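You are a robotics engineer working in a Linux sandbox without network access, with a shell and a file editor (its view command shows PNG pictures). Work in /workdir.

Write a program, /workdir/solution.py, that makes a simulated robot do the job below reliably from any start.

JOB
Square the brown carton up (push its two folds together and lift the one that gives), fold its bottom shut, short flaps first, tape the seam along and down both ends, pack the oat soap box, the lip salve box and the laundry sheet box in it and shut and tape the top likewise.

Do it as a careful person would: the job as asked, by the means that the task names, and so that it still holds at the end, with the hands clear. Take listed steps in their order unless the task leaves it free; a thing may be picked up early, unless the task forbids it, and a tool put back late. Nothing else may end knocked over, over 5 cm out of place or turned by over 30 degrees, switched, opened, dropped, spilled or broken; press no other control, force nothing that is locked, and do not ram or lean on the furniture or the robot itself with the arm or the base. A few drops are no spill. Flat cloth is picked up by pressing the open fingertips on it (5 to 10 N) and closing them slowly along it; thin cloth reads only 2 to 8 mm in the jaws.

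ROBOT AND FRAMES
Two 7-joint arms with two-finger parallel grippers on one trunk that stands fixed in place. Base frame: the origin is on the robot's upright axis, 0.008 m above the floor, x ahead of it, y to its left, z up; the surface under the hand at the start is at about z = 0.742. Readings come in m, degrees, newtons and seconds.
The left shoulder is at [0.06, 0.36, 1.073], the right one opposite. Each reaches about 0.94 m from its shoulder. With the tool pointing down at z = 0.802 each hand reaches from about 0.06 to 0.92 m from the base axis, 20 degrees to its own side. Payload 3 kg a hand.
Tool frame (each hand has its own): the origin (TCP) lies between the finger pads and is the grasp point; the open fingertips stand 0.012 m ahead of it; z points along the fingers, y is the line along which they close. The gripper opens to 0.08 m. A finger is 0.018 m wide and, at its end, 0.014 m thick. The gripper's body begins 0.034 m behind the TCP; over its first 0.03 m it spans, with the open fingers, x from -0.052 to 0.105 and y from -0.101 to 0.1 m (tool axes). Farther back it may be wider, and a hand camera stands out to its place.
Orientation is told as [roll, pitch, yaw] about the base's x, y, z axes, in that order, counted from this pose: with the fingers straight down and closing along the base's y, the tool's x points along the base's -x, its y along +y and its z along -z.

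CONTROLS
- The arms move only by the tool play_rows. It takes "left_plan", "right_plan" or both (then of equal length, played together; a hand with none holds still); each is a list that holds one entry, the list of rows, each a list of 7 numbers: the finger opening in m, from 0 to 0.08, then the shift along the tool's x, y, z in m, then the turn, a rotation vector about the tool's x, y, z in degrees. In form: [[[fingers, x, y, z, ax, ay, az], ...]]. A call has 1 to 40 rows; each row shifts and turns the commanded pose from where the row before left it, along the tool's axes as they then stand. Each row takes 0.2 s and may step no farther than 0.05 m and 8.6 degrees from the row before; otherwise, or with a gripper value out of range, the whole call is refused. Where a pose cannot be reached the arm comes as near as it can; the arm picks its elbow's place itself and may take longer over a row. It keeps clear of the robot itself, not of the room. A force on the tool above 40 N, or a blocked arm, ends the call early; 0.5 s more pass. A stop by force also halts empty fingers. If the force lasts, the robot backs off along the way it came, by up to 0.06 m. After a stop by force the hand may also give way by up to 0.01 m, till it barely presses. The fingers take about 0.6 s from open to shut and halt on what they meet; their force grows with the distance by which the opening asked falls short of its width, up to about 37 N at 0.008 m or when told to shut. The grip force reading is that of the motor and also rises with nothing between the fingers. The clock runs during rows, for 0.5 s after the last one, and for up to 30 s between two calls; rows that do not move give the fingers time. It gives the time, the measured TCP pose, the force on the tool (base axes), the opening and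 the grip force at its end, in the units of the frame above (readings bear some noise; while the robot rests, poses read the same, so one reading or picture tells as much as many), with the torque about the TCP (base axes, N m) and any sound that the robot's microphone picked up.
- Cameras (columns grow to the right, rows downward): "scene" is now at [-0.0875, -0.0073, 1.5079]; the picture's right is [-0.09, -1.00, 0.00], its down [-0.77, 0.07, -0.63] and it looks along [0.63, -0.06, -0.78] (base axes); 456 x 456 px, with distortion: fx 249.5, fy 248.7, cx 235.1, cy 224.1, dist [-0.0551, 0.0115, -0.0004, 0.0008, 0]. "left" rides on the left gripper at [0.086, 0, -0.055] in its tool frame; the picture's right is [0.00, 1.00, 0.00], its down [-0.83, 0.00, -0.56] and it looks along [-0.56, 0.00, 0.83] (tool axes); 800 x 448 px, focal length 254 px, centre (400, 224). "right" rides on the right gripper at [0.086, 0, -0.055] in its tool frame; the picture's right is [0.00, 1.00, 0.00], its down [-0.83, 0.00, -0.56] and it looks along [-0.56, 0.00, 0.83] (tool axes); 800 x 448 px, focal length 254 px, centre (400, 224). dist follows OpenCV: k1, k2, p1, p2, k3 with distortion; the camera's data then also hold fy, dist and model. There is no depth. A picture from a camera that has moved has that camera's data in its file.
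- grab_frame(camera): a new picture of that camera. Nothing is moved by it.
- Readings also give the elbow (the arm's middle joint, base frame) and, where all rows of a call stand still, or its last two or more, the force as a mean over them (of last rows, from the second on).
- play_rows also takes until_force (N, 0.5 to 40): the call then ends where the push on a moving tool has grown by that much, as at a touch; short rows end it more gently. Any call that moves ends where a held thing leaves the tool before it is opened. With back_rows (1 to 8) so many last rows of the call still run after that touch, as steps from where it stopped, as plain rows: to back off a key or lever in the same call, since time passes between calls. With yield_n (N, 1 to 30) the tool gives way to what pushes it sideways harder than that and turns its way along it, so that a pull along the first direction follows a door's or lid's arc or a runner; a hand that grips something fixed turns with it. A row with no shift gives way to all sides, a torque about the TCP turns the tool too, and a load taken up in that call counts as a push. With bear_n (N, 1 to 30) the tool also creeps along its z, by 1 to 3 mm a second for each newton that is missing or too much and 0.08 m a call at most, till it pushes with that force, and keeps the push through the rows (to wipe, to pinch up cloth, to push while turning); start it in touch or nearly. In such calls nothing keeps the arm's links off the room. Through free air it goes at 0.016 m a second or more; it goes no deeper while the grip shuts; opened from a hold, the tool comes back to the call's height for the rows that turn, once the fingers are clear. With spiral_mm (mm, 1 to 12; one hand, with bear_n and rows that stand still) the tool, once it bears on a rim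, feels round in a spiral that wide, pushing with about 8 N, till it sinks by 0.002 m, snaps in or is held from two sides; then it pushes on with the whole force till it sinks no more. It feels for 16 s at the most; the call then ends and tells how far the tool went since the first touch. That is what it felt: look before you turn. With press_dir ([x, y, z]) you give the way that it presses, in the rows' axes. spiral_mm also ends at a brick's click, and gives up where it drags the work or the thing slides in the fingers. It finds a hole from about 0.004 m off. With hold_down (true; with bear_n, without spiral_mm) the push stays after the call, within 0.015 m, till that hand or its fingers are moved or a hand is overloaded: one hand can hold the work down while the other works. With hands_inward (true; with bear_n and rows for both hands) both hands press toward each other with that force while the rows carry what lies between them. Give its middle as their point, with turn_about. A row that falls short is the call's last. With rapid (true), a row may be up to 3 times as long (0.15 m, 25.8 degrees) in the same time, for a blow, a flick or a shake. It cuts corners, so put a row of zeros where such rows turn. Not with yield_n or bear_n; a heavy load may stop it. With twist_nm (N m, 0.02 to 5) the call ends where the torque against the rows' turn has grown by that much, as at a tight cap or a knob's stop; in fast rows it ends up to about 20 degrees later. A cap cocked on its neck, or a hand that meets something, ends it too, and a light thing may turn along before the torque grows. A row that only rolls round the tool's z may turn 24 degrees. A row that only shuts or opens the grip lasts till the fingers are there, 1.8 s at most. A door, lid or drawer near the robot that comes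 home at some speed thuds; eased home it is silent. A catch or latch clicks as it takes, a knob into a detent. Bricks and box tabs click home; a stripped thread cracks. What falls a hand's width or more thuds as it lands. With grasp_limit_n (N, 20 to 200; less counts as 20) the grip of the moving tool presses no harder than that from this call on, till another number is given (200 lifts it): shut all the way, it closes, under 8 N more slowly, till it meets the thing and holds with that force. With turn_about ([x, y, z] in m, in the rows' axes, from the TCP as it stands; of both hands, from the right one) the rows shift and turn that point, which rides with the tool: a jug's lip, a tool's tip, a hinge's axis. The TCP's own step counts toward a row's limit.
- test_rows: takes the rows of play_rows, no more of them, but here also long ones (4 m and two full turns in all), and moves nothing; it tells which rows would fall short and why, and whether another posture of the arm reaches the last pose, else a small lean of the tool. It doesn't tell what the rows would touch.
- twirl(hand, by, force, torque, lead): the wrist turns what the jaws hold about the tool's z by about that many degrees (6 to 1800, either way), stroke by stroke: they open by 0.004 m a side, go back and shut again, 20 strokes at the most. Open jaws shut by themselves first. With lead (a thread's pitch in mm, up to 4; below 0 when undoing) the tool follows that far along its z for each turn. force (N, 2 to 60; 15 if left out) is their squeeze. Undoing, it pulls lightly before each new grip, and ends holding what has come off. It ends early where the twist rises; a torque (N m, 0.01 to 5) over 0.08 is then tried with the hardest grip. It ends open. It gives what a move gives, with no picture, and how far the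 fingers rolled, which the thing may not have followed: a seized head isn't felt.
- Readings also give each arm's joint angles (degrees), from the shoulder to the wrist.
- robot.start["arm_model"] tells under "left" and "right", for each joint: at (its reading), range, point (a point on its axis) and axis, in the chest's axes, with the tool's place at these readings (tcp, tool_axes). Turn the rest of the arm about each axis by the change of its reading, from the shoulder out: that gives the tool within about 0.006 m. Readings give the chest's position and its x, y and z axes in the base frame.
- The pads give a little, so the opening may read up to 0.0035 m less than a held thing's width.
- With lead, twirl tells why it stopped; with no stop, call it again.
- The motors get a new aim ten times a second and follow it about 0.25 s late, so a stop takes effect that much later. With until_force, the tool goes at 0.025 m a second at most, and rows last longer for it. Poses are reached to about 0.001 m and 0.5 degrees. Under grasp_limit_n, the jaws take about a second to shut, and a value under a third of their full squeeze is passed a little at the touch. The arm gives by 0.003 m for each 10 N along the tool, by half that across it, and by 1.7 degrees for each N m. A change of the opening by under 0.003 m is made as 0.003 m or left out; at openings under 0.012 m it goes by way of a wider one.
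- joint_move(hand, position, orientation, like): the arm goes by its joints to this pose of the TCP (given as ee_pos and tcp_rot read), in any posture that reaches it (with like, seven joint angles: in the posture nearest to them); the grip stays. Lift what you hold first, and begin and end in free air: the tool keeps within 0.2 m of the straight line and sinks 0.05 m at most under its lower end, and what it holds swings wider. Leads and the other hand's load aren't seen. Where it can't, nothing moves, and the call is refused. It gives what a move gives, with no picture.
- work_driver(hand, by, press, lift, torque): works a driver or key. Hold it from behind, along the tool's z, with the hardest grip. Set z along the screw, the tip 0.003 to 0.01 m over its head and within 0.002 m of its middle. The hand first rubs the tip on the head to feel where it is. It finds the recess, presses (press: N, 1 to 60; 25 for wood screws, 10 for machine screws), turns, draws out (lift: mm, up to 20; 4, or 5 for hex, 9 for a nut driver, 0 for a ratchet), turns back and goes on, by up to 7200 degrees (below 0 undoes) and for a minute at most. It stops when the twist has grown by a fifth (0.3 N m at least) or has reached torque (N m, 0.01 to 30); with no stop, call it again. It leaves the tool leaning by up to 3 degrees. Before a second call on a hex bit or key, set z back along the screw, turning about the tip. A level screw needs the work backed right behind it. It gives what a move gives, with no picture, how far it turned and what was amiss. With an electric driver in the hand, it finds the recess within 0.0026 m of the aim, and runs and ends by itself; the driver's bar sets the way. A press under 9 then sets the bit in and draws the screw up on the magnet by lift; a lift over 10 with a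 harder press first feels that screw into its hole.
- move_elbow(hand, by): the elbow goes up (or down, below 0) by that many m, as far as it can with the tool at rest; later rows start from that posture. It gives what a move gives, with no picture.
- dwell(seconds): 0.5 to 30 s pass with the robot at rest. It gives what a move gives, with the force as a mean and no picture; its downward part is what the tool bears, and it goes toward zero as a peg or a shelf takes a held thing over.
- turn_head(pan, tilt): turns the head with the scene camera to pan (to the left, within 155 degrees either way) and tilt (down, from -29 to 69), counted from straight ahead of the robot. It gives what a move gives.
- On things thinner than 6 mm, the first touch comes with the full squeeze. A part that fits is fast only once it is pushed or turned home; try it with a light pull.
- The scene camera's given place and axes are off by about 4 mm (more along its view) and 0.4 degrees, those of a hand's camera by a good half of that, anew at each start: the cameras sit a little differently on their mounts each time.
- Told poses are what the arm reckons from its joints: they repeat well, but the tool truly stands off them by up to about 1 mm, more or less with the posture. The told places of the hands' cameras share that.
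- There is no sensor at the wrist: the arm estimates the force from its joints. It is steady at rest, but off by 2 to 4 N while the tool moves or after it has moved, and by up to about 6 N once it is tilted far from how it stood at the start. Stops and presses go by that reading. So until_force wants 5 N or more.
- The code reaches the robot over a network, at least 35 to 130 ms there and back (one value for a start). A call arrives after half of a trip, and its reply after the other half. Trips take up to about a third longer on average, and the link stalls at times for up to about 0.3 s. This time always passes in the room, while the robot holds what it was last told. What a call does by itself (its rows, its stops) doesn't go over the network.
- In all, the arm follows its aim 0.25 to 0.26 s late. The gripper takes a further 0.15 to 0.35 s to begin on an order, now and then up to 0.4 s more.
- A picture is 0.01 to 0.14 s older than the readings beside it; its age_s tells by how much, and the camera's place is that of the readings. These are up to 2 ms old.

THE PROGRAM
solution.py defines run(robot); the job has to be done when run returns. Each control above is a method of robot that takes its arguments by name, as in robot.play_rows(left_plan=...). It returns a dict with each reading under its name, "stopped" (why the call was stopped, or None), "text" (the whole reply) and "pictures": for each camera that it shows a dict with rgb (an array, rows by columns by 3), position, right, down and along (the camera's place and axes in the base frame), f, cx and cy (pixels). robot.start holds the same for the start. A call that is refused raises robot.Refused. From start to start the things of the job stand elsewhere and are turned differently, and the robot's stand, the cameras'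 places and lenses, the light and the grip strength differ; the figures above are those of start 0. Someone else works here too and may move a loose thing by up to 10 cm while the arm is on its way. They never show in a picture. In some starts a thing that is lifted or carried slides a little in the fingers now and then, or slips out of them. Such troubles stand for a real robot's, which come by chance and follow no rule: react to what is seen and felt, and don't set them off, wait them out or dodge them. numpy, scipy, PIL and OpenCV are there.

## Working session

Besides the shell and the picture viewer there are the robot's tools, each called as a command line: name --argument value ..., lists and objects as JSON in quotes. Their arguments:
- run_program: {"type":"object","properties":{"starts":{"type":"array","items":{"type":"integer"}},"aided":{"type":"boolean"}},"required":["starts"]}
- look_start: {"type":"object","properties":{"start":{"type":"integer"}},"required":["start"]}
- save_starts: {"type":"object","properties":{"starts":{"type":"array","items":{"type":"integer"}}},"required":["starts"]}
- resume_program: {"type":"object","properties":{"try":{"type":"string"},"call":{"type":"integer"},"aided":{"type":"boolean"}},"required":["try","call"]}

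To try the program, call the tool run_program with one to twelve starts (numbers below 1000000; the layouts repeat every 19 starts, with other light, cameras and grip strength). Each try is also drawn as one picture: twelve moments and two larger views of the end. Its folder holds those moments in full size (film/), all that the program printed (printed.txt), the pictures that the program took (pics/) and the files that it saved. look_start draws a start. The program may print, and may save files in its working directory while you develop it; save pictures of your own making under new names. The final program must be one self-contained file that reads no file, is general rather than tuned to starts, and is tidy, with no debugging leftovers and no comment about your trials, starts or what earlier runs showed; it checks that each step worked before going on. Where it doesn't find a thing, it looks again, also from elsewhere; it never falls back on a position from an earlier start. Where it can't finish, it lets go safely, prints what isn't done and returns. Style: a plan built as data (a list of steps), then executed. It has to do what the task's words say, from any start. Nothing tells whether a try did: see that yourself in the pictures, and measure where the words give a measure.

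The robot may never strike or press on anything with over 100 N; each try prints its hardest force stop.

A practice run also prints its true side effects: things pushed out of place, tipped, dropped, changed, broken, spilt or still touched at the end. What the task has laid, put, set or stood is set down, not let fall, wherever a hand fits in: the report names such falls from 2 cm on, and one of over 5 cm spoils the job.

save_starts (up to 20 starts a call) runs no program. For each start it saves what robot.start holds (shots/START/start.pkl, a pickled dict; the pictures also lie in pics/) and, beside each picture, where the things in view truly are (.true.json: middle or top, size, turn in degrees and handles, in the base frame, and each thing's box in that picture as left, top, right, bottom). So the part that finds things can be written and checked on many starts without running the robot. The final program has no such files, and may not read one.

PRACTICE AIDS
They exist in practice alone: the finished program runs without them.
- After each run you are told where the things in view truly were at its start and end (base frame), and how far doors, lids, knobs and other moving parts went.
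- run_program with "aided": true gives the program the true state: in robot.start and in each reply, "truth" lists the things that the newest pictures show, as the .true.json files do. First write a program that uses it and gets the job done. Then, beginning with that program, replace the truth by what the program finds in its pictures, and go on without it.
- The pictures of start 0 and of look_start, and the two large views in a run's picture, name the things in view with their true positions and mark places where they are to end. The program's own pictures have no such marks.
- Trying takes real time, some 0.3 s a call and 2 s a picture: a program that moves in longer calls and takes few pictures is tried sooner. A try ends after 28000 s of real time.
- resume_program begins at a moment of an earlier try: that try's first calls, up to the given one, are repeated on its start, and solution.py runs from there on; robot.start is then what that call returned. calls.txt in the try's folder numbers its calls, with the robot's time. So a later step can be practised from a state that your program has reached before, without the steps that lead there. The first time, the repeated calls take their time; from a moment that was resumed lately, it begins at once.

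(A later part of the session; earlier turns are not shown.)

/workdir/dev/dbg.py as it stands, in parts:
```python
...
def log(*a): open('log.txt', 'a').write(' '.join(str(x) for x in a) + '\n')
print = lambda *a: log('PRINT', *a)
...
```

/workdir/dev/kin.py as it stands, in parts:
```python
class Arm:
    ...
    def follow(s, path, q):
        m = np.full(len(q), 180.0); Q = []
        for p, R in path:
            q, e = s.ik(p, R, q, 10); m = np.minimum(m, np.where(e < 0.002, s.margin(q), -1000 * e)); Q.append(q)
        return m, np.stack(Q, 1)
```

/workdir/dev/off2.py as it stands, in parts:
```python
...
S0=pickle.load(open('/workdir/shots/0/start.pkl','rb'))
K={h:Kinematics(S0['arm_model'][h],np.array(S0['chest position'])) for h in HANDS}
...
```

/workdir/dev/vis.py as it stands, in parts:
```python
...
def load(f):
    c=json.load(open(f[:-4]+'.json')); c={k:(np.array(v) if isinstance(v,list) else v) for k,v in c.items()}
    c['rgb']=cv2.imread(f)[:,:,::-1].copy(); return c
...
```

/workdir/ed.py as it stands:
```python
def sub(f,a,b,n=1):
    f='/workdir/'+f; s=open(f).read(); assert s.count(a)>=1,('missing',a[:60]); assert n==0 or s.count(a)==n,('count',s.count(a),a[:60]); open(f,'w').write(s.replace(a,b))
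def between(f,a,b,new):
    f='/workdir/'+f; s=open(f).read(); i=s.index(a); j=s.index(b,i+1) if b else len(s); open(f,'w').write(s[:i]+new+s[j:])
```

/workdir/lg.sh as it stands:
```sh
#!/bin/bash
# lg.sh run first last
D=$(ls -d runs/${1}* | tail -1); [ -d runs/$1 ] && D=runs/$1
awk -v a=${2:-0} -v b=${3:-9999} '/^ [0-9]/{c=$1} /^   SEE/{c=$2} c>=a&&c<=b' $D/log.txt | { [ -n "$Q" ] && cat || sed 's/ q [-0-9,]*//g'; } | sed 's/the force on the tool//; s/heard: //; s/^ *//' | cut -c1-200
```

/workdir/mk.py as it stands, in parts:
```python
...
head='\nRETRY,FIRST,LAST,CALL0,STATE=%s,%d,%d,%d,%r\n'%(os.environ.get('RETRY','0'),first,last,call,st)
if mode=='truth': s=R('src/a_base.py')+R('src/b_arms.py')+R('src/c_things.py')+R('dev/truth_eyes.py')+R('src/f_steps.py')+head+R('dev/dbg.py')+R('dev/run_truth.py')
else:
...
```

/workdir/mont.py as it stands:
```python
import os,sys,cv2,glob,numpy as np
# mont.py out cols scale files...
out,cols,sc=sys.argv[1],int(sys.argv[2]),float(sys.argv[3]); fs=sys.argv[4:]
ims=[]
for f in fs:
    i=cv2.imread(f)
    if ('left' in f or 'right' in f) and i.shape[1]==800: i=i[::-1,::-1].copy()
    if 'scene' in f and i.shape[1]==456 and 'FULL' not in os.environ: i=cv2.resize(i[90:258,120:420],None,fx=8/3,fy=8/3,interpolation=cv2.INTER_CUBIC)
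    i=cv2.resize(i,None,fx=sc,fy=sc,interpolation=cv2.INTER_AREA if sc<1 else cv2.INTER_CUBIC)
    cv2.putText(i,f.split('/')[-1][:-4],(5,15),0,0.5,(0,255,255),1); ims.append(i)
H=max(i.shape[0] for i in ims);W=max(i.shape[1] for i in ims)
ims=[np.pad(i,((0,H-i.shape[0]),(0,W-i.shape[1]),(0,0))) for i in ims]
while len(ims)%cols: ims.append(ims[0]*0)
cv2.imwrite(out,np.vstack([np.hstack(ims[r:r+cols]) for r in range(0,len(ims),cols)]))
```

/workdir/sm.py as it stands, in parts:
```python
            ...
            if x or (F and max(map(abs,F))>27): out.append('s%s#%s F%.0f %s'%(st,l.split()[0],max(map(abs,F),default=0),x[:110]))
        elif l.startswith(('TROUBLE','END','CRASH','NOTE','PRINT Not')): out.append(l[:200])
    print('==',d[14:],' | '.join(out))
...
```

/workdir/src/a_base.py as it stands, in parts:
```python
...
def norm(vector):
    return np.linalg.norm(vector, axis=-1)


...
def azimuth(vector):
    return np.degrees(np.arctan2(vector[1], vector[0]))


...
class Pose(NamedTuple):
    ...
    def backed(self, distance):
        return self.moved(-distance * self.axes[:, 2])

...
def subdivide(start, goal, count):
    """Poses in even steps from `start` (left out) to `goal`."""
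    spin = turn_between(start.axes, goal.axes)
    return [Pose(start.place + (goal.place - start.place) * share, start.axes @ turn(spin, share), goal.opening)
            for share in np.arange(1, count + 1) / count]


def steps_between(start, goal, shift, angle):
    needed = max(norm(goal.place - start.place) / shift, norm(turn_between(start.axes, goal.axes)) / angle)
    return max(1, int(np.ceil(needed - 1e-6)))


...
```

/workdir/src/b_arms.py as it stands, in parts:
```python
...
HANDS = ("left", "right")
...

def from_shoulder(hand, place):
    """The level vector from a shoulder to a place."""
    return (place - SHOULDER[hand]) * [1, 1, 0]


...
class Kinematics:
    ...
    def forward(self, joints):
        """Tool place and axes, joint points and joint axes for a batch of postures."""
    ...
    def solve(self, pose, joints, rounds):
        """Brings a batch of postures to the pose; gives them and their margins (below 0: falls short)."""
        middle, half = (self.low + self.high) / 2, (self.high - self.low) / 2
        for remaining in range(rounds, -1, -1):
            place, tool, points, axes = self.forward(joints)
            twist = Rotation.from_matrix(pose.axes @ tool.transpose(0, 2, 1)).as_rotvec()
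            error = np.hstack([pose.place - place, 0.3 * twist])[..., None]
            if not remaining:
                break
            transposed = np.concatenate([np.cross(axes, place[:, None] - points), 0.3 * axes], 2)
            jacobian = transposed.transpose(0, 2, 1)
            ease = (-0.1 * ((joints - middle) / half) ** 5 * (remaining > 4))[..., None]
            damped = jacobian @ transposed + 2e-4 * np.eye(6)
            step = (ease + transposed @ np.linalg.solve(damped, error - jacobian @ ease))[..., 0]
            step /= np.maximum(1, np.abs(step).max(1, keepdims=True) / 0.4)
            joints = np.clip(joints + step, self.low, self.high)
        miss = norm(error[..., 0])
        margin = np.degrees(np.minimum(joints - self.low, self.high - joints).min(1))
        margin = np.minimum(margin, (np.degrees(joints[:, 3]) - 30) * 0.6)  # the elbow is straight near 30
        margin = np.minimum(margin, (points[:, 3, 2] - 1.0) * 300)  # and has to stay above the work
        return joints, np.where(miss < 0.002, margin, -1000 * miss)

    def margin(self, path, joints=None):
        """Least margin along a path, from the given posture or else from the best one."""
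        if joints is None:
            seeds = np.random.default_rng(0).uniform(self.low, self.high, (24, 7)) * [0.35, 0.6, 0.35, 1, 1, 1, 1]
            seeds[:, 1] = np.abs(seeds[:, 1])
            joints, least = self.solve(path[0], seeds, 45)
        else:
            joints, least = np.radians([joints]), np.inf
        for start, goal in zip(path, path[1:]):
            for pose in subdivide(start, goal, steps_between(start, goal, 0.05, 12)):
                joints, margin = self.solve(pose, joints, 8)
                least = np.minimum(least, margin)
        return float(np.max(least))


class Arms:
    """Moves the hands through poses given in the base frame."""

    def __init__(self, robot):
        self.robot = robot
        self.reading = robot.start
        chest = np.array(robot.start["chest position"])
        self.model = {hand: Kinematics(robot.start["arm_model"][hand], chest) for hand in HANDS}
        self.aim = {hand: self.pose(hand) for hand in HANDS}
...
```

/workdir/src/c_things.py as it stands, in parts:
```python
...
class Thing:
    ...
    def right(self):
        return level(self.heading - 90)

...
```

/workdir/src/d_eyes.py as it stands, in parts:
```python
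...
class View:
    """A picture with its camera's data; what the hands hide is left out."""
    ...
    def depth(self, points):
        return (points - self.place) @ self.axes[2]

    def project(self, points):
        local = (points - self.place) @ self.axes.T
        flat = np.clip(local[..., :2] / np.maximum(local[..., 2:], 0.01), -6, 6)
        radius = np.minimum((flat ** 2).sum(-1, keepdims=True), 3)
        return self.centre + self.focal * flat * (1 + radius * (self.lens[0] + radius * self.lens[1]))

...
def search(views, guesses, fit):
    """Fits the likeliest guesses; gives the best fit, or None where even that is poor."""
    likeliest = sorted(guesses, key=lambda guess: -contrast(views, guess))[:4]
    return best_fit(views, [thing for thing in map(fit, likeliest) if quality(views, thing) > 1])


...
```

```bash
cd /workdir && sed -i 's/x\[:110\]/x.replace("hand out of reach, approached as far as the arm can","short").replace("the force on the tool passed its limit at","")[:75]/; s/out.append(l\[:200\])/out.append(l[:20 if l.startswith("PRINT") else 130])/; s/print(.==.,d\[14:\],. | ..join(out))/print("==",d[14:]," | ".join(out[:14]+out[14:][-1:]))/' sm.py; Q=1 ./lg.sh 042_start3 9 32 | cut -c1-150; echo; Q=1 ./lg.sh 042_start5 32 35 | cut -c1-200;  echo; Q=1 ./lg.sh 042_start13 107 110 | sed 's/| l [^|]*//' | cut -c1-200; grep -h "robot's body" runs/042_start5/log.txt | head -1 | cut -c60-; grep CHOSE runs/042_start13/log.txt;  python3 mont.py m.png 3 0.9 runs/042_start3/film/0[56]* $(ls runs/042_start5/pics/*scene* | sed -n 2p) $(ls runs/042_start13/pics/*scene* | sed -n 2p) $(ls runs/042_start11/pics/*scene* | sed -n '2p;5p')
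```

```text
9 t17 | l 663,341,1094 F -2,-2,1 w80.1 q 8,7,-8,108,8,62,-63
SEE 10 box r0.35 true (715,175,747) 25.0 err -2,1,1/-0.9 q0.55,0.98
SEE 10 box r0.35 true (685,254,747) 16.0 err -1,0,1/-1.1 q0.31,0.95
SEE 10 box r0.35 true (657,329,747) 23.0 err -1,0,1/-0.9 q0.45,0.74
table 0.7439 edge (508,-184,744) 7.0 true 0.7430
STEP 3 square the carton up call 10 t17
CHOSE [] m23#0 0s
11 t23 | l 678,-63,1094 F -2,-2,0 w80.1 q 30,34,5,68,0,72,-26 | r 749,-263,1094 F -2,1,1 w80.1 q -5,28,15,78,0,76,-92
SEE 13 carton r0.25 true (718,-83,743) 12.0 lyi c2.0 f0,0,0,0 err -0,2,1/0.1 c0 f0,0,0,0 q0.88,0.93
14 t30 | l 691,47,809 F -1,-1,2 w60.1 q 20,45,6,93,3,37,-56 | r 775,-356,813 F 0,-1,4 w49.9 q 4,50,-8,80,22,54,63
SEE 16 carton r0 true (718,-83,743) 12.0 lyi c2.0 f0,0,0,0 err NONE 
17 t37 | l 680,-61,1094 F 0,0,2 w80.1 q 30,34,6,68,-0,72,-26 | r 750,-261,1094 F -2,-1,2 w80.1 q -6,28,17,77,-0,76,-92
SEE 19 carton r0.25 true (718,-83,743) 12.0 lyi c2.0 f0,0,0,0 err -0,2,1/0.1 c0 f0,0,0,0 q0.88,0.94
20 t44 | l 690,48,809 F -3,-0,2 w60.1 q 20,45,6,93,3,37,-56 | r 776,-356,813 F -1,-0,4 w49.9 q 5,50,-9,81,23,54,62
21 t46 | l 691,48,759 F -1,-2,3 w60.1 q 20,51,6,91,3,34,-57 | r 775,-357,763 F 0,-1,2 w49.9 q 4,56,-8,78,24,51,61
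22 t55 | l 694,34,759 F -0,-2,1 w60.1 q 21,52,6,89,3,35,-56 | r 767,-318,843 F -1,-2,1 w49.9 q 8,46,-9,84,22,54,66
23 t64 | l 690,52,760 F -0,0,1 w60.1 q 21,51,5,92,4,33,-58 | r 750,-238,899 F 0,-1,3 w49.9 q 14,38,-8,89,21,56,73
24 t66 | l 688,63,760 F -1,1,2 w60.1 q 20,50,5,94,4,33,-59 | r 744,-213,902 F -1,-2,0 w49.9 q 16,38,-8,89,21,55,76
25 t70 | l 656,209,980 F -1,-0,0 w60.1 q 7,16,6,113,8,48,-70
26 t75 | r 722,-106,869 F -2,0,3 w49.9 q 23,41,-6,89,21,50,84
27 t86
28 t90 | r 751,-248,904 F -0,-0,2 w49.9 q 13,38,-8,88,21,57,73
29 t91 | r 755,-267,923 F -2,-1,3 w49.9 q 12,37,-9,87,20,59,72
30 t98 | l 666,9,1148 F -1,-1,2 w80.1 q 21,22,10,80,0,72,-30 | r 735,-190,1148 F -1,0,3 w80.1 q 0,27,16,71,1,82,-86
SEE 32 carton r0.25 true (719,-91,743) 11.8 lyi c2.0 f0,0,0,0 err 0,1,1/0.2 c0 f0,0,0,0 q0.89,0.95
SEE 32 carton r0.25 true (719,-91,743) 11.8 lyi c2.0 f0,0,0,0 err 0,0,1/0.2 c-1 f0,0,0,0 q0.89,0.94
SEE 32 carton r0.25 true (719,-91,743) 11.8 lyi c2.0 f0,0,0,0 err 0,0,1/0.2 c-1 f0,0,0,0 q0.89,0.94
SEE 32 carton r0.25 true (719,-91,743) 11.8 lyi c2.0 f0,0,0,0 err NONE 
TROUBLE 3 #32 square_up the carton does not stay square
PRINT Could not square the carton up: the carton does not stay square

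32 t101 | l 411,14,914 F -2,3,1 w49.9 q -35,-99,123,154,44,-28,-12 | r 439,-499,1119 F 0,-1,-1 w80.0 q -14,-28,-6,139,-3,68,-17
SEE 34 carton r0 true (559,-53,758) -8.6 lyi c90.1 f0,0,0,0 err 1,-1,0/-0.0 c0 f0,0,0,0 q0.72,0.94
35 t102 | l 412,14,914 F -3,2,0 w49.9 q -35,-99,123,154,44,-28,-12 left hand out of reach, approached as far as the arm can: row 1 (row 1: the arm would meet the robot's body; short by 0.011 m and 0.0
TROUBLE 4 #35 stand_up the left hand could not reach its pose
PRINT Could not stand the carton bottom up: the left hand could not reach its pose

107 t263 | r 458,-50,1039 F -1,-1,-4 w22.0 q -8,-13,38,158,148,66,-16 snap
108 t264 | r 416,-24,1038 F 1,-1,-4 w22.0 q -4,-18,43,161,157,64,-16
109 t265 | r 416,-24,1053 F -0,-0,-6 w22.0 q -3,-22,42,161,157,62,-14
110 t268 | r 356,-121,1072 F 1,-0,-6 w22.0 q 62,-51,-40,174,141,34,-39 right hand out of reach, approached as far as the arm can: row 7 (row 7: t
TROUBLE 7 #110 tape put_gun_back shift the right hand could not reach its pose
PRINT Could not tape the bottom's seam along and down both ends: the right hand could not reach its pose
,-28,-12 left hand out of reach, approached as far as the arm can: row 1 (row 1: the arm would meet the robot's body; short by 0.011 m and 0.0 degrees)
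   CHOSE ['(653,-263,751) -12.7 lyi c2.0 f0,0,0,0', '(645,-262,751) -6.7 lyi c2.0 f0,0,0,0'] m19#8 1s
   CHOSE [] m12#4 0s
   CHOSE (646,-164,751) 60.0 inv c90.0 f0,0,0,0 m16#9 0s
   CHOSE [] m17#7 0s
   CHOSE [] m15#7 0s
   CHOSE [] m12#4 0sTraceback (most recent call last):
  File "/workdir/mont.py", line 8, in <module>
    if 'scene' in f and i.shape[1]==456 and 'FULL' not in os.environ: i=cv2.resize(i[90:258,120:420],None,fx=8/3,fy=8/3,interpolation=cv2.INTER_CUBIC)
                        ^^^^^^^
AttributeError: 'NoneType' object has no attribute 'shape'
```

View /workdir/m.png

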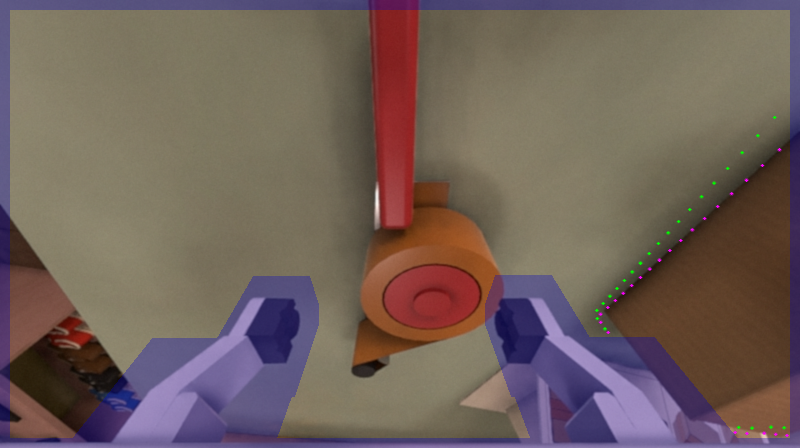

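```bash
cd /workdir && rm -f m.png; FULL=1 python3 mont.py m.png 4 0.85 $(ls runs/042_start5/pics/*scene.png | sed -n 2p) $(ls runs/042_start13/pics/*scene.png | sed -n 2p) $(ls runs/042_start11/pics/*scene.png | sed -n '2p;5p'); Q=1 ./lg.sh 042_start11 33 44 | grep -v SEE | cut -c1-150; python3 -c "
import pickle
m=pickle.load(open('runs/042_start5/state00.pkl','rb'))['arm_model']['left']
for k in ('at','range','point','axis'): print(k,m[k])"
```

```text
STEP 4 stand the carton bottom up call 33 t91
CHOSE (678,-155,756) 90.0 inv c90.0 f0,0,0,0 m15#8 0s
34 t98 | l 522,-120,911 F 0,-2,1 w50.2 q 59,33,-0,119,-125,73,68 | r 440,-501,1116 F 0,-2,-2 w79.9 q -22,-27,1,139,1,68,-21
37 t99 | l 572,-126,911 F -0,-2,0 w50.2 q 56,37,-2,111,-128,68,66
38 t101 | l 572,-126,912 F -1,-2,2 w3.3 q 56,37,-2,111,-128,68,66
39 t107 | l 638,-79,994 F 2,0,4 w3.3 q 30,30,10,91,-18,50,49
40 t108 | l 638,-79,993 F 1,-2,0 w40.3 q 30,30,10,91,-18,50,49
41 t114 | l 624,-63,1196 F 1,-1,-2 w79.9 q 19,24,23,72,-6,77,-20 | r 696,-261,1195 F -1,-3,-1 w79.9 q -2,16,10,79,7,85,-93
STEP 5 fold the bottom's short flaps call 43 t114
CHOSE [] m15#0 0s
44 t122 | l 484,-156,1060 F 0,-2,0 w79.9 q 16,19,43,105,-47,53,-188 | r 836,-160,1060 F -2,-1,-2 w79.9 q 6,49,18,50,-17,73,-70 left hand out of reach,
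TROUBLE 5 #44 fold_short_flaps approach_carton travel travel the left hand could not reach its pose
PRINT Could not fold the bottom's short flaps: the left hand could not reach its pose
at [5.92, 1.83, 2.63, 122.63, -0.11, 55.53, 8.6]
range [[-164.0, 164.0], [-99.0, 99.0], [-164.0, 164.0], [6.0, 174.0], [-164.0, 164.0], [-33.0, 179.0], [-209.0, 119.0]]
point [[0.06, 0.36, 0.0], [0.06, 0.36, 0.0], [0.07, 0.359, 0.3158], [0.1516, 0.3467, 0.3132], [0.5108, 0.2925, 0.164], [0.5108, 0.2925, 0.164], [0.5979, 0.2793, 0.057]]
axis [[0.0, 0.0, -1.0], [0.1031, 0.9947, 0.0], [-0.0317, 0.0033, -0.9995], [0.1486, 0.9889, -0.0015], [-0.8153, 0.1234, 0.5657], [0.1497, 0.9887, 0.0002], [-0.0004, -0.0001, 1.0]]
```

View /workdir/m.png

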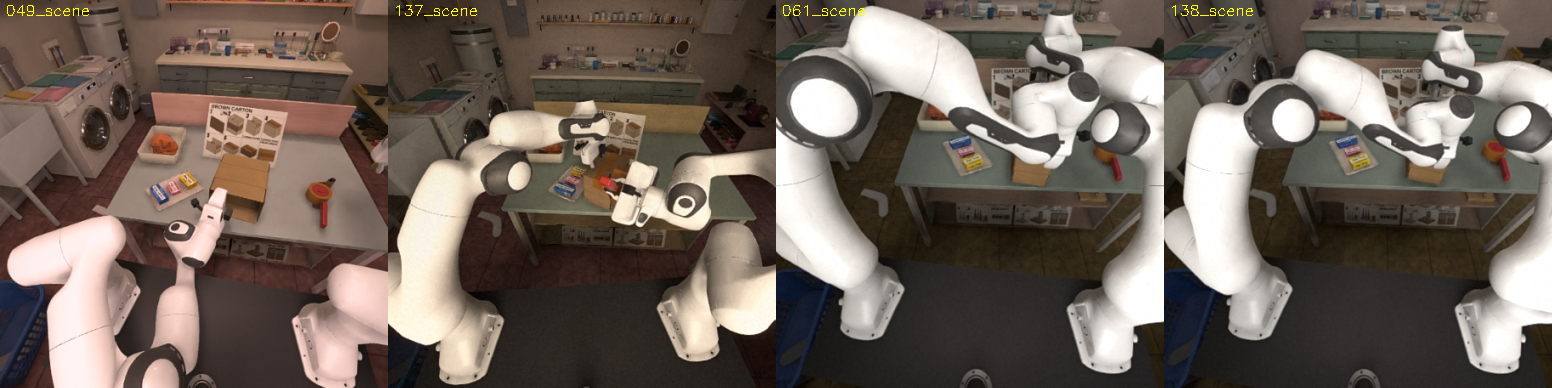

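```bash
cd /workdir && sed -n '1,5p' runs/042_start5/calls.txt | cut -c1-200; cat dev/off2.py; python3 - <<'E'
import re,glob,numpy as np
for h in 'lr':
    S={}
    for f in glob.glob('/workdir/runs/03[67]*/log.txt')+glob.glob('/workdir/runs/042*/log.txt'):
        for l in open(f):
            if l.startswith('TROUBLE'): break
            if l.startswith('STEP'): st=' '.join(l.split()[2:-3])[:28]
            m=re.search(r'\| %s \S+ F \S+ \S+ q (\S+)'%h,l)
            if m: S.setdefault(st,[]).append([float(x) for x in m[1].split(',')])
    for k,v in S.items():
        if k.split()[0] in ('stand','fold','tape','turn','spread','place'): print(h,k,*['%.0f..%.0f'%(a,b) for a,b in zip(np.min(v,0),np.max(v,0))])
E
```

```text
1 3.6 s play_rows
2 3.7 s grab_frame
3 3.9 s grab_frame
4 8.1 s play_rows
5 8.2 s grab_frame
import pickle,sys,time,glob
sys.path.insert(0,'/workdir/dev')
for f in sorted(glob.glob('/workdir/src/[a-e]*.py')): exec(compile(open(f).read(),f,'exec'))
S0=pickle.load(open('/workdir/shots/0/start.pkl','rb'))
K={h:Kinematics(S0['arm_model'][h],np.array(S0['chest position'])) for h in HANDS}
np.set_printoptions(precision=3,suppress=True,linewidth=200)
l stand the carton bottom up -35..82 -99..44 -16..123 72..154 -151..44 -28..88 -22..82
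l fold the bottom's short flap -21..161 -55..48 -112..80 74..134 -90..12 10..75 -202..118
l fold the bottom's long flaps -11..29 11..57 -6..54 52..94 -24..28 54..83 -101..-6
l turn the bottom's seam towar 18..45 8..42 -0..19 74..120 1..78 9..76 -113..-13
l tape the bottom's seam along 14..53 4..53 -3..17 53..130 -38..36 20..79 -175..-18
l turn the carton over 42..52 9..37 -10..-0 90..124 3..142 49..71 -19..26
l spread the top's long flaps 43..50 10..28 -6..-1 95..121 3..20 21..65 -45..-18
l fold the top's short flaps 32..47 10..49 13..28 88..98 -53..-0 52..65 -164..-15
l fold the top's long flaps 28..60 9..36 -17..17 98..128 6..88 9..65 -112..-19
l turn the top's seam toward t 47..70 9..54 -30..-1 56..114 5..104 14..81 -121..-14
l tape the top's seam along an 25..58 30..62 2..22 54..104 -40..16 29..79 -104..-7
r stand the carton bottom up -24..23 -28..16 -18..10 79..140 -9..11 67..85 -104..-12
r fold the bottom's short flap -8..30 -6..49 -19..18 50..109 -17..11 48..82 -104..-45
r fold the bottom's long flaps -10..28 -16..13 -17..14 90..145 8..32 30..82 -105..-57
r turn the bottom's seam towar -12..32 -7..31 -24..5 95..146 8..76 36..82 -142..-94
r tape the bottom's seam along -45..62 -51..55 -40..44 58..174 -12..158 29..133 -138..56
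r turn the carton over -4..19 -5..51 -22..-5 94..113 8..68 72..107 -150..32
r spread the top's long flaps 87..124 -43..-22 -120..-73 114..125 -32..-14 46..73 -89..-80
r fold the top's short flaps 107..148 -73..-61 -108..-70 88..109 -73..-49 70..92 -59..-55
r fold the top's long flaps -19..23 -5..36 -36..26 104..126 10..51 39..76 -149..-99
r turn the top's seam toward t -35..-18 -5..35 16..22 111..124 9..38 49..75 -139..-99
r tape the top's seam along an -62..-34 -28..46 4..26 88..160 -15..69 28..122 -115..41
```

```bash
cd /workdir && Q=1 ./lg.sh 037_start2 126 208 | grep -v "SEE\|CHOSE" | sed 's/| l [^|]*//; s/ F [^ ]* w[0-9.]*//; s/ t[0-9]* / /' | awk 'NF>1 || 1' | cut -c1-70 | sed -n '1,22p;52,64p' | tr '\n' ';'; grep -c joint_move runs/037_start2/calls.txt
```

```text
128 | r 591,-286,1196 q 10,-5,-5,106,9,80,-96;131 | r 614,-285,863 q -4,46,-9,96,61,101,-150;132 | r 607,-268,862 q -2,44,-9,99,62,99,-150;133 | r 606,-268,941 q 9,37,-22,102,66,107,32;134 | r 607,-268,851 q 8,48,-21,98,68,104,27;135 | r 607,-268,839 q 8,49,-20,97,68,104,26;136 | r 614,-286,839 q 5,51,-20,94,67,106,26;137 | r 592,-286,1142 q 19,-4,-13,113,8,72,-97;STEP 13 place the carton for packing call 139 t353;STEP 14 spread the top's long flaps call 139 t353;140 | r 585,-223,976 q 118,-26,-102,125,-23,52,-82;143 | r 618,-308,862 q 124,-43,-120,120,-32,46,-89;144 t370;145 | r 606,-279,924 q 120,-35,-111,123,-27,50,-86;146 | r 587,-288,1142 q 87,-22,-73,114,-14,73,-80;147 t379;STEP 15 pack the oat soap box call 149 t379;150 | r 439,-500,1118 q -5,-28,-14,139,-7,68,-14;151 ;153 ;154 ;155 ;189 | r 590,-286,1143 q 20,-4,-14,113,8,72,-97;STEP 18 fold the top's short flaps call 191 t496;192 | r 740,-113,940 q 148,-69,-102,88,-73,70,-59;195 | r 690,-132,841 q 147,-73,-108,93,-73,73,-57;196 t529;197 | r 682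,-136,891 q 142,-69,-103,99,-72,71,-55;198 | r 589,-286,1143 q 107,-61,-70,109,-49,92,-56;199 t542;STEP 19 fold the top's long flaps call 201 t542;202 | r 639,-352,871 q 23,36,-36,104,51,76,-149;205 | r 585,-213,878 q -14,20,26,126,11,39,-110;206 | r 585,-213,878 q -14,20,26,126,11,39,-110;207 | r 592,-233,913 q -15,16,26,125,12,44,-110;7
```

```bash
cd /workdir && cp -r src src_042 && python3 - <<'E'
from ed import *
f='src/b_arms.py'
sub(f,"ease = (-0.1 * ((joints - middle) / half) ** 5 * (remaining > 4))[..., None]","ease = (-0.1 * (((joints - middle) / half) ** 5 + joints * np.eye(7)[2]) * (remaining > 3))[..., None]")
sub(f,"""        margin = np.minimum(margin, (np.degrees(joints[:, 3]) - 30) * 0.6)  # the elbow is straight near 30
        margin = np.minimum(margin, (points[:, 3, 2] - 1.0) * 300)  # and has to stay above the work
""","""        bend = np.degrees(joints[:, 3])  # the elbow is to be neither straight nor folded, and above the work
        margin = np.min([margin, (bend - 30) * 0.6, 168 - bend, (points[:, 3, 2] - 1.0) * 300], 0)
""")
between(f,"    def margin(","class Arms",'''    def follow(self, path, joints=None):
        """The postures along a path and its least margin, from the given posture or else with the elbow up."""
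        if joints is None:
            swing = azimuth(path[0].backed(0.2).place - self.points[0]) * self.axes[0, 2]
            seeds = [(swing, 20, 0, 110, roll, 60, spin) for roll in (0, -120, 120) for spin in (-150, -45, 60)]
            joints, least = self.solve(path[0], np.radians(seeds), 30)
        else:
            joints, least = np.radians([joints]), np.full(1, np.inf)
        postures = [joints]
        for start, goal in zip(path, path[1:]):
            for pose in subdivide(start, goal, steps_between(start, goal, 0.05, 12)):
                joints, margin = self.solve(pose, joints, 7)
                least = np.minimum(least, margin)
            postures.append(joints)
        return np.array(postures)[:, np.argmax(least)], least.max()

    def margin(self, path, joints=None):
        return self.follow(path, joints)[1]

    def bones(self, postures):
        """For each posture, points along the middle of the forearm and its casing, and of the hand."""
        place, tool, points, axes = self.forward(postures)
        back = axes[:, 4] * np.sign(self.axes[4] @ (self.points[3] - self.points[4]))
        inward = -axes[:, 5] * np.sign(self.axes[5, 1] * self.points[0, 1])
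        forearm = [points[:, 5] + along * back + aside * inward
                   for along, aside in ((0, 0), (0, 0.07), (0.1, 0.06), (0.2, 0.02), (0.3, 0), (0.38, 0))]
        hand = [place + tool @ point for point in ((0, -0.05, -0.07), (0, 0.05, -0.07), (0.05, 0, -0.07), (0, 0, -0.16), (0, 0, -0.25))]
        return np.stack(forearm, 1), np.stack(hand, 1)


''')
E
OMP_NUM_THREADS=1 python3 - <<'E'
exec(open('/workdir/dev/off2.py').read())
import re
print(S0['arm_model']['right']['range'],S0['arm_model']['right']['axis'])
def gap(ql,qr):
    (fl,hl),(fr,hr)=K['left'].bones(np.radians([ql])),K['right'].bones(np.radians([qr]))
    return min(norm(a[:,:,None]-b[:,None]).min() for a,b in ((fl,fr),(fl,hr),(hl,fr)))
S={}
for f in glob.glob('/workdir/runs/03[67]*/log.txt')+glob.glob('/workdir/runs/042*/log.txt'):
    for l in open(f):
        if l.startswith('STEP'): st=' '.join(l.split()[2:-3])[:24]
        m=re.findall(r'\| . \S+ F \S+ \S+ q (\S+)',l)
        if len(m)==2:
            g=gap(*[[float(x) for x in q.split(',')] for q in m])
            if 'other arm' in l or 'its limit' in l: print(f[14:25],l.split()[0],'%.3f'%g,'other' in l)
            else: S.setdefault(st,[]).append((round(g,3),f[14:25],l.split()[0]))
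for k,v in S.items():
    if min(v)[0]<0.19: print(k,*min(v))
E
```

```text
[[-164.0, 164.0], [-99.0, 99.0], [-164.0, 164.0], [6.0, 174.0], [-164.0, 164.0], [-33.0, 179.0], [-209.0, 119.0]] [[0.0, 0.0, 1.0], [-0.0993, 0.9951, 0.0], [0.1236, 0.0123, 0.9923], [-0.1523, 0.9883, 0.0067], [0.827, 0.1312, -0.5467], [-0.1567, 0.9876, -0.0001], [0.001, 0.0, -1.0]]
042_start5/ 22 0.280 False
042_start11 44 0.153 True
042_start11 63 0.116 True
042_start11 67 0.120 True
042_start11 96 0.139 True
042_start11 109 0.142 False
draw the flat carton cle 0.175 036_start9/ 18
square the carton up 0.165 036_start16 24
fold the bottom's short  0.128 042_start11 60
fold the bottom's long f 0.125 042_start13 56
turn the bottom's seam t 0.187 036_start16 86
tape the bottom's seam a 0.137 036_start16 89
spread the top's long fl 0.133 037_start2/ 140
pack the oat soap box 0.182 037_start2/ 161
pack the laundry sheet b 0.184 037_start2/ 189
fold the top's short fla 0.136 037_start2/ 195
fold the top's long flap 0.128 037_start2/ 205
turn the top's seam towa 0.167 037_start2/ 220
tape the top's seam alon 0.157 037_start2/ 224
feel how high the table  0.189 037_start11 6
```

```bash
cd /workdir && OMP_NUM_THREADS=1 python3 - <<'E'
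exec(open('/workdir/dev/off2.py').read())
from vis import load
import re
def Q(run,call):
    l=[l for l in open('/workdir/runs/%s/log.txt'%run) if l.startswith(' %d t'%call)][0]
    return [np.radians([[float(x) for x in q.split(',')]]) for q in re.findall(r'\| . \S+ F \S+ \S+ q (\S+)',l)]
for run,call in (('042_start11',44),('042_start11',63),('042_start11',96),('042_start11',109),('042_start13',56),('036_start16',89),('037_start2',195),('037_start2',205)):
    ql,qr=Q(run,call); A,B=np.hstack(K['left'].bones(ql))[0],np.hstack(K['right'].bones(qr))[0]; D=norm(A[:,None]-B); o=np.argsort(D.ravel())[:3]
    print(run,call,[(int(i//11),int(i%11),round(float(D.ravel()[i]),3)) for i in o],np.degrees(ql[0]).astype(int),np.degrees(qr[0]).astype(int))
ims=[]
for k,call in ((1,44),(4,109)):
    p=load(sorted(glob.glob('/workdir/runs/042_start11/pics/*scene.png'))[k]); v=View(p,np.zeros((0,4,3))); im=cv2.resize(p['rgb'][:,:,::-1],None,fx=1.7,fy=1.7)
    for h,q in zip(HANDS,Q('042_start11',call)):
        for i,x in enumerate(np.hstack(K[h].bones(q))[0]):
            c=tuple((v.project(x)*1.7).astype(int).tolist()); cv2.circle(im,c,int(1.7*250*0.05/v.depth(x)),(0,0,255) if i<6 else (255,0,0),1)
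    ims.append(im[:460])
cv2.imwrite('/workdir/m.png',np.hstack(ims))
E
```

```text
042_start11 44 [(10, 4, 0.153), (6, 3, 0.153), (6, 2, 0.155)] [  16   19   43  105  -47   53 -188] [  6  49  18  50 -17  73 -70]
042_start11 63 [(10, 3, 0.116), (10, 2, 0.128), (6, 7, 0.148)] [  25   23   29   96  -42   53 -196] [  8  29  11  69  -6  79 -72]
042_start11 96 [(9, 1, 0.139), (8, 7, 0.14), (7, 1, 0.143)] [  34   26   14   78  -18   63 -119] [-33  53  78  67 -51  88 -63]
042_start11 109 [(10, 3, 0.142), (9, 2, 0.161), (9, 3, 0.164)] [  26   38   29   89  -55   48 -187] [ -6  56  39  52 -35  72 -66]
042_start13 56 [(7, 6, 0.105), (6, 7, 0.107), (1, 1, 0.125)] [ 14  57  38  61 -16  68 -79] [  2  13  14 126  17  29 -58]
036_start16 89 [(10, 1, 0.137), (9, 7, 0.167), (7, 7, 0.167)] [ 53  40   9  71 -32  64 -98] [-24 -27   4 139   2  68 -22]
037_start2 195 [(10, 2, 0.136), (9, 2, 0.15), (10, 3, 0.156)] [  36   49   28   88  -43   52 -164] [ 147  -73 -108   93  -73   73  -57]
037_start2 205 [(6, 7, 0.118), (7, 6, 0.12), (9, 1, 0.128)] [ 54  36 -10 101  23  29 -39] [ -14   20   26  126   11   39 -110]
```

View /workdir/m.png

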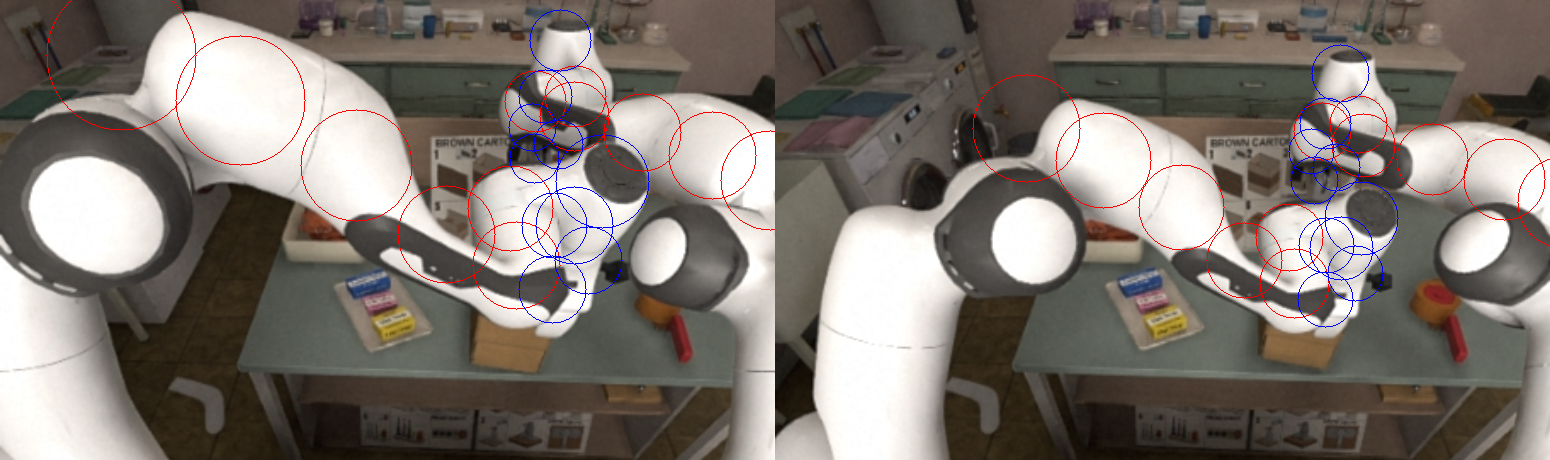

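```bash
cd /workdir && python3 - <<'E'
from ed import *
f='src/b_arms.py'
between(f,"    def bones(","class Arms",'''    def balls(self, postures):
        """For each posture, the middles of balls that fill the elbow and forearm, and of those that fill the hand."""
        place, tool, points, axes = self.forward(postures)
        back = axes[:, 4] * np.sign(self.axes[4] @ (self.points[3] - self.points[4]))
        inward = -axes[:, 5] * np.sign(self.axes[5, 1] * self.points[0, 1])
        arm = [points[:, 3] + along * back + aside * axes[:, 3] for along in (-0.02, 0.02) for aside in (-0.08, 0.08)]
        arm += [points[:, 5] + along * back + aside * inward for along, aside in ((0, 0), (0, 0.06), (0.1, 0.06), (0.2, 0.02), (0.3, 0))]
        hand = [place + tool @ point for point in ((0, -0.05, -0.07), (0, 0.05, -0.07), (0.05, 0, -0.07), (0, 0, -0.16), (0, 0, -0.25))]
        return np.stack(arm, 1), np.stack(hand, 1)


def arm_gap(models, postures):
    """Least room between either arm and the other arm or its hand, the two going through their postures in step."""
    (left_arm, left_hand), (right_arm, right_hand) = (models[hand].balls(postures[hand]) for hand in HANDS)
    pairs = (left_arm, right_arm), (left_arm, right_hand), (left_hand, right_arm)
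    return min(norm(left[:, :, None] - right[:, None]).min() for left, right in pairs) - ARM_THICKNESS


''')
sub(f,"\n\n\ndef from_shoulder","\nARM_THICKNESS = 0.11\n\n\ndef from_shoulder")
E
OMP_NUM_THREADS=1 python3 - <<'E'
exec(open('/workdir/dev/off2.py').read())
import re
S={}
for f in glob.glob('/workdir/runs/03[67]*/log.txt')+glob.glob('/workdir/runs/042*/log.txt'):
    for l in open(f):
        if l.startswith('STEP'): st=' '.join(l.split()[2:-3])[:24]
        m=re.findall(r'\| . \S+ F \S+ \S+ q (\S+)',l)
        if len(m)==2:
            g=arm_gap(K,dict(zip(HANDS,[np.radians([[float(x) for x in q.split(',')]]) for q in m])))
            if 'other arm' in l or 'its limit' in l: print(f[14:25],l.split()[0],'%.3f'%g,'other' in l)
            else: S.setdefault(st,[]).append((round(g,3),f[14:25],l.split()[0]))
for k,v in S.items():
    if min(v)[0]<0.06: print(k,*min(v))
E
```

```text
042_start5/ 22 0.179 False
042_start11 44 -0.022 True
042_start11 63 0.006 True
042_start11 67 0.010 True
042_start11 96 0.038 True
042_start11 109 0.026 False
square the carton up 0.055 036_start16 24
fold the bottom's short  -0.032 042_start11 57
fold the bottom's long f 0.032 042_start13 56
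tape the bottom's seam a -0.038 037_start2/ 85
spread the top's long fl 0.032 037_start2/ 140
fold the top's short fla 0.026 037_start2/ 195
fold the top's long flap 0.025 037_start2/ 205
tape the top's seam alon 0.05 037_start2/ 224
```

```bash
cd /workdir && OMP_NUM_THREADS=1 python3 - <<'E'
exec(open('/workdir/dev/off2.py').read())
import re
for f in ('037_start2','036_start16','036_start9','036_start1','042_start13'):
  R=[]
  for l in open('/workdir/runs/%s/log.txt'%f):
    if l.startswith('STEP'): st=l
    m=re.findall(r'\| . \S+ F \S+ \S+ q (\S+)',l)
    if len(m)==2 and 'tape the b' in st:
        ql,qr=[np.radians([[float(x) for x in q.split(',')]]) for q in m]; A,B=np.hstack(K['left'].balls(ql))[0],np.hstack(K['right'].balls(qr))[0]; D=norm(A[:,None]-B); i=np.argmin(D); R.append((D.min(),i//14,i%14,A[i//14],B[i%14],l.strip()))
  print(f,*min(R,key=lambda r:r[0]))
E
```

```text
037_start2 0.07229541594672337 13 1 [ 0.401 -0.244  1.184] [ 0.354 -0.271  1.232] 85 t233 | l 505,-207,951 F -0,0,13 w59.2 q 49,35,10,88,-37,56,-83 | r 710,-132,1074 F -2,3,-9 w22.0 q 2,44,-1,77,81,107,47
036_start16 0.14527834110753185 13 5 [ 0.407 -0.286  1.249] [ 0.382 -0.407  1.324] 89 t270 | l 515,-264,1029 F 0,-0,0 w60.0 q 53,40,9,71,-32,64,-98 | r 440,-501,1114 F -0,-1,-0 w80.2 q -24,-27,4,139,2,68,-22
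036_start9 0.10262128787592972 11 9 [ 0.553 -0.213  1.075] [ 0.629 -0.268  1.118] 111 t305 | l 536,-216,987 F -1,-0,-2 w60.1 q 49,35,7,84,-33,54,-98 | r 666,-194,1125 F 7,6,11 w22.1 q -3,25,-2,99,82,103,44
036_start1 0.09301287287872272 13 1 [ 0.445 -0.191  1.18 ] [ 0.376 -0.254  1.181] 81 t233 | l 549,-154,953 F 1,3,16 w58.9 q 42,32,11,94,-38,52,-86 | r 754,-77,1076 F 3,-1,-5 w22.0 q 4,55,2,58,83,103,56
042_start13 0.10849777174206367 11 9 [ 0.6   -0.125  1.074] [ 0.619 -0.225  1.112] 86 t222 | l 581,-122,987 F 1,-1,-1 w70.0 q 30,24,13,107,-22,26,-152 | r 696,-196,1125 F 2,1,7 w22.0 q -18,10,22,121,112,62,32
```

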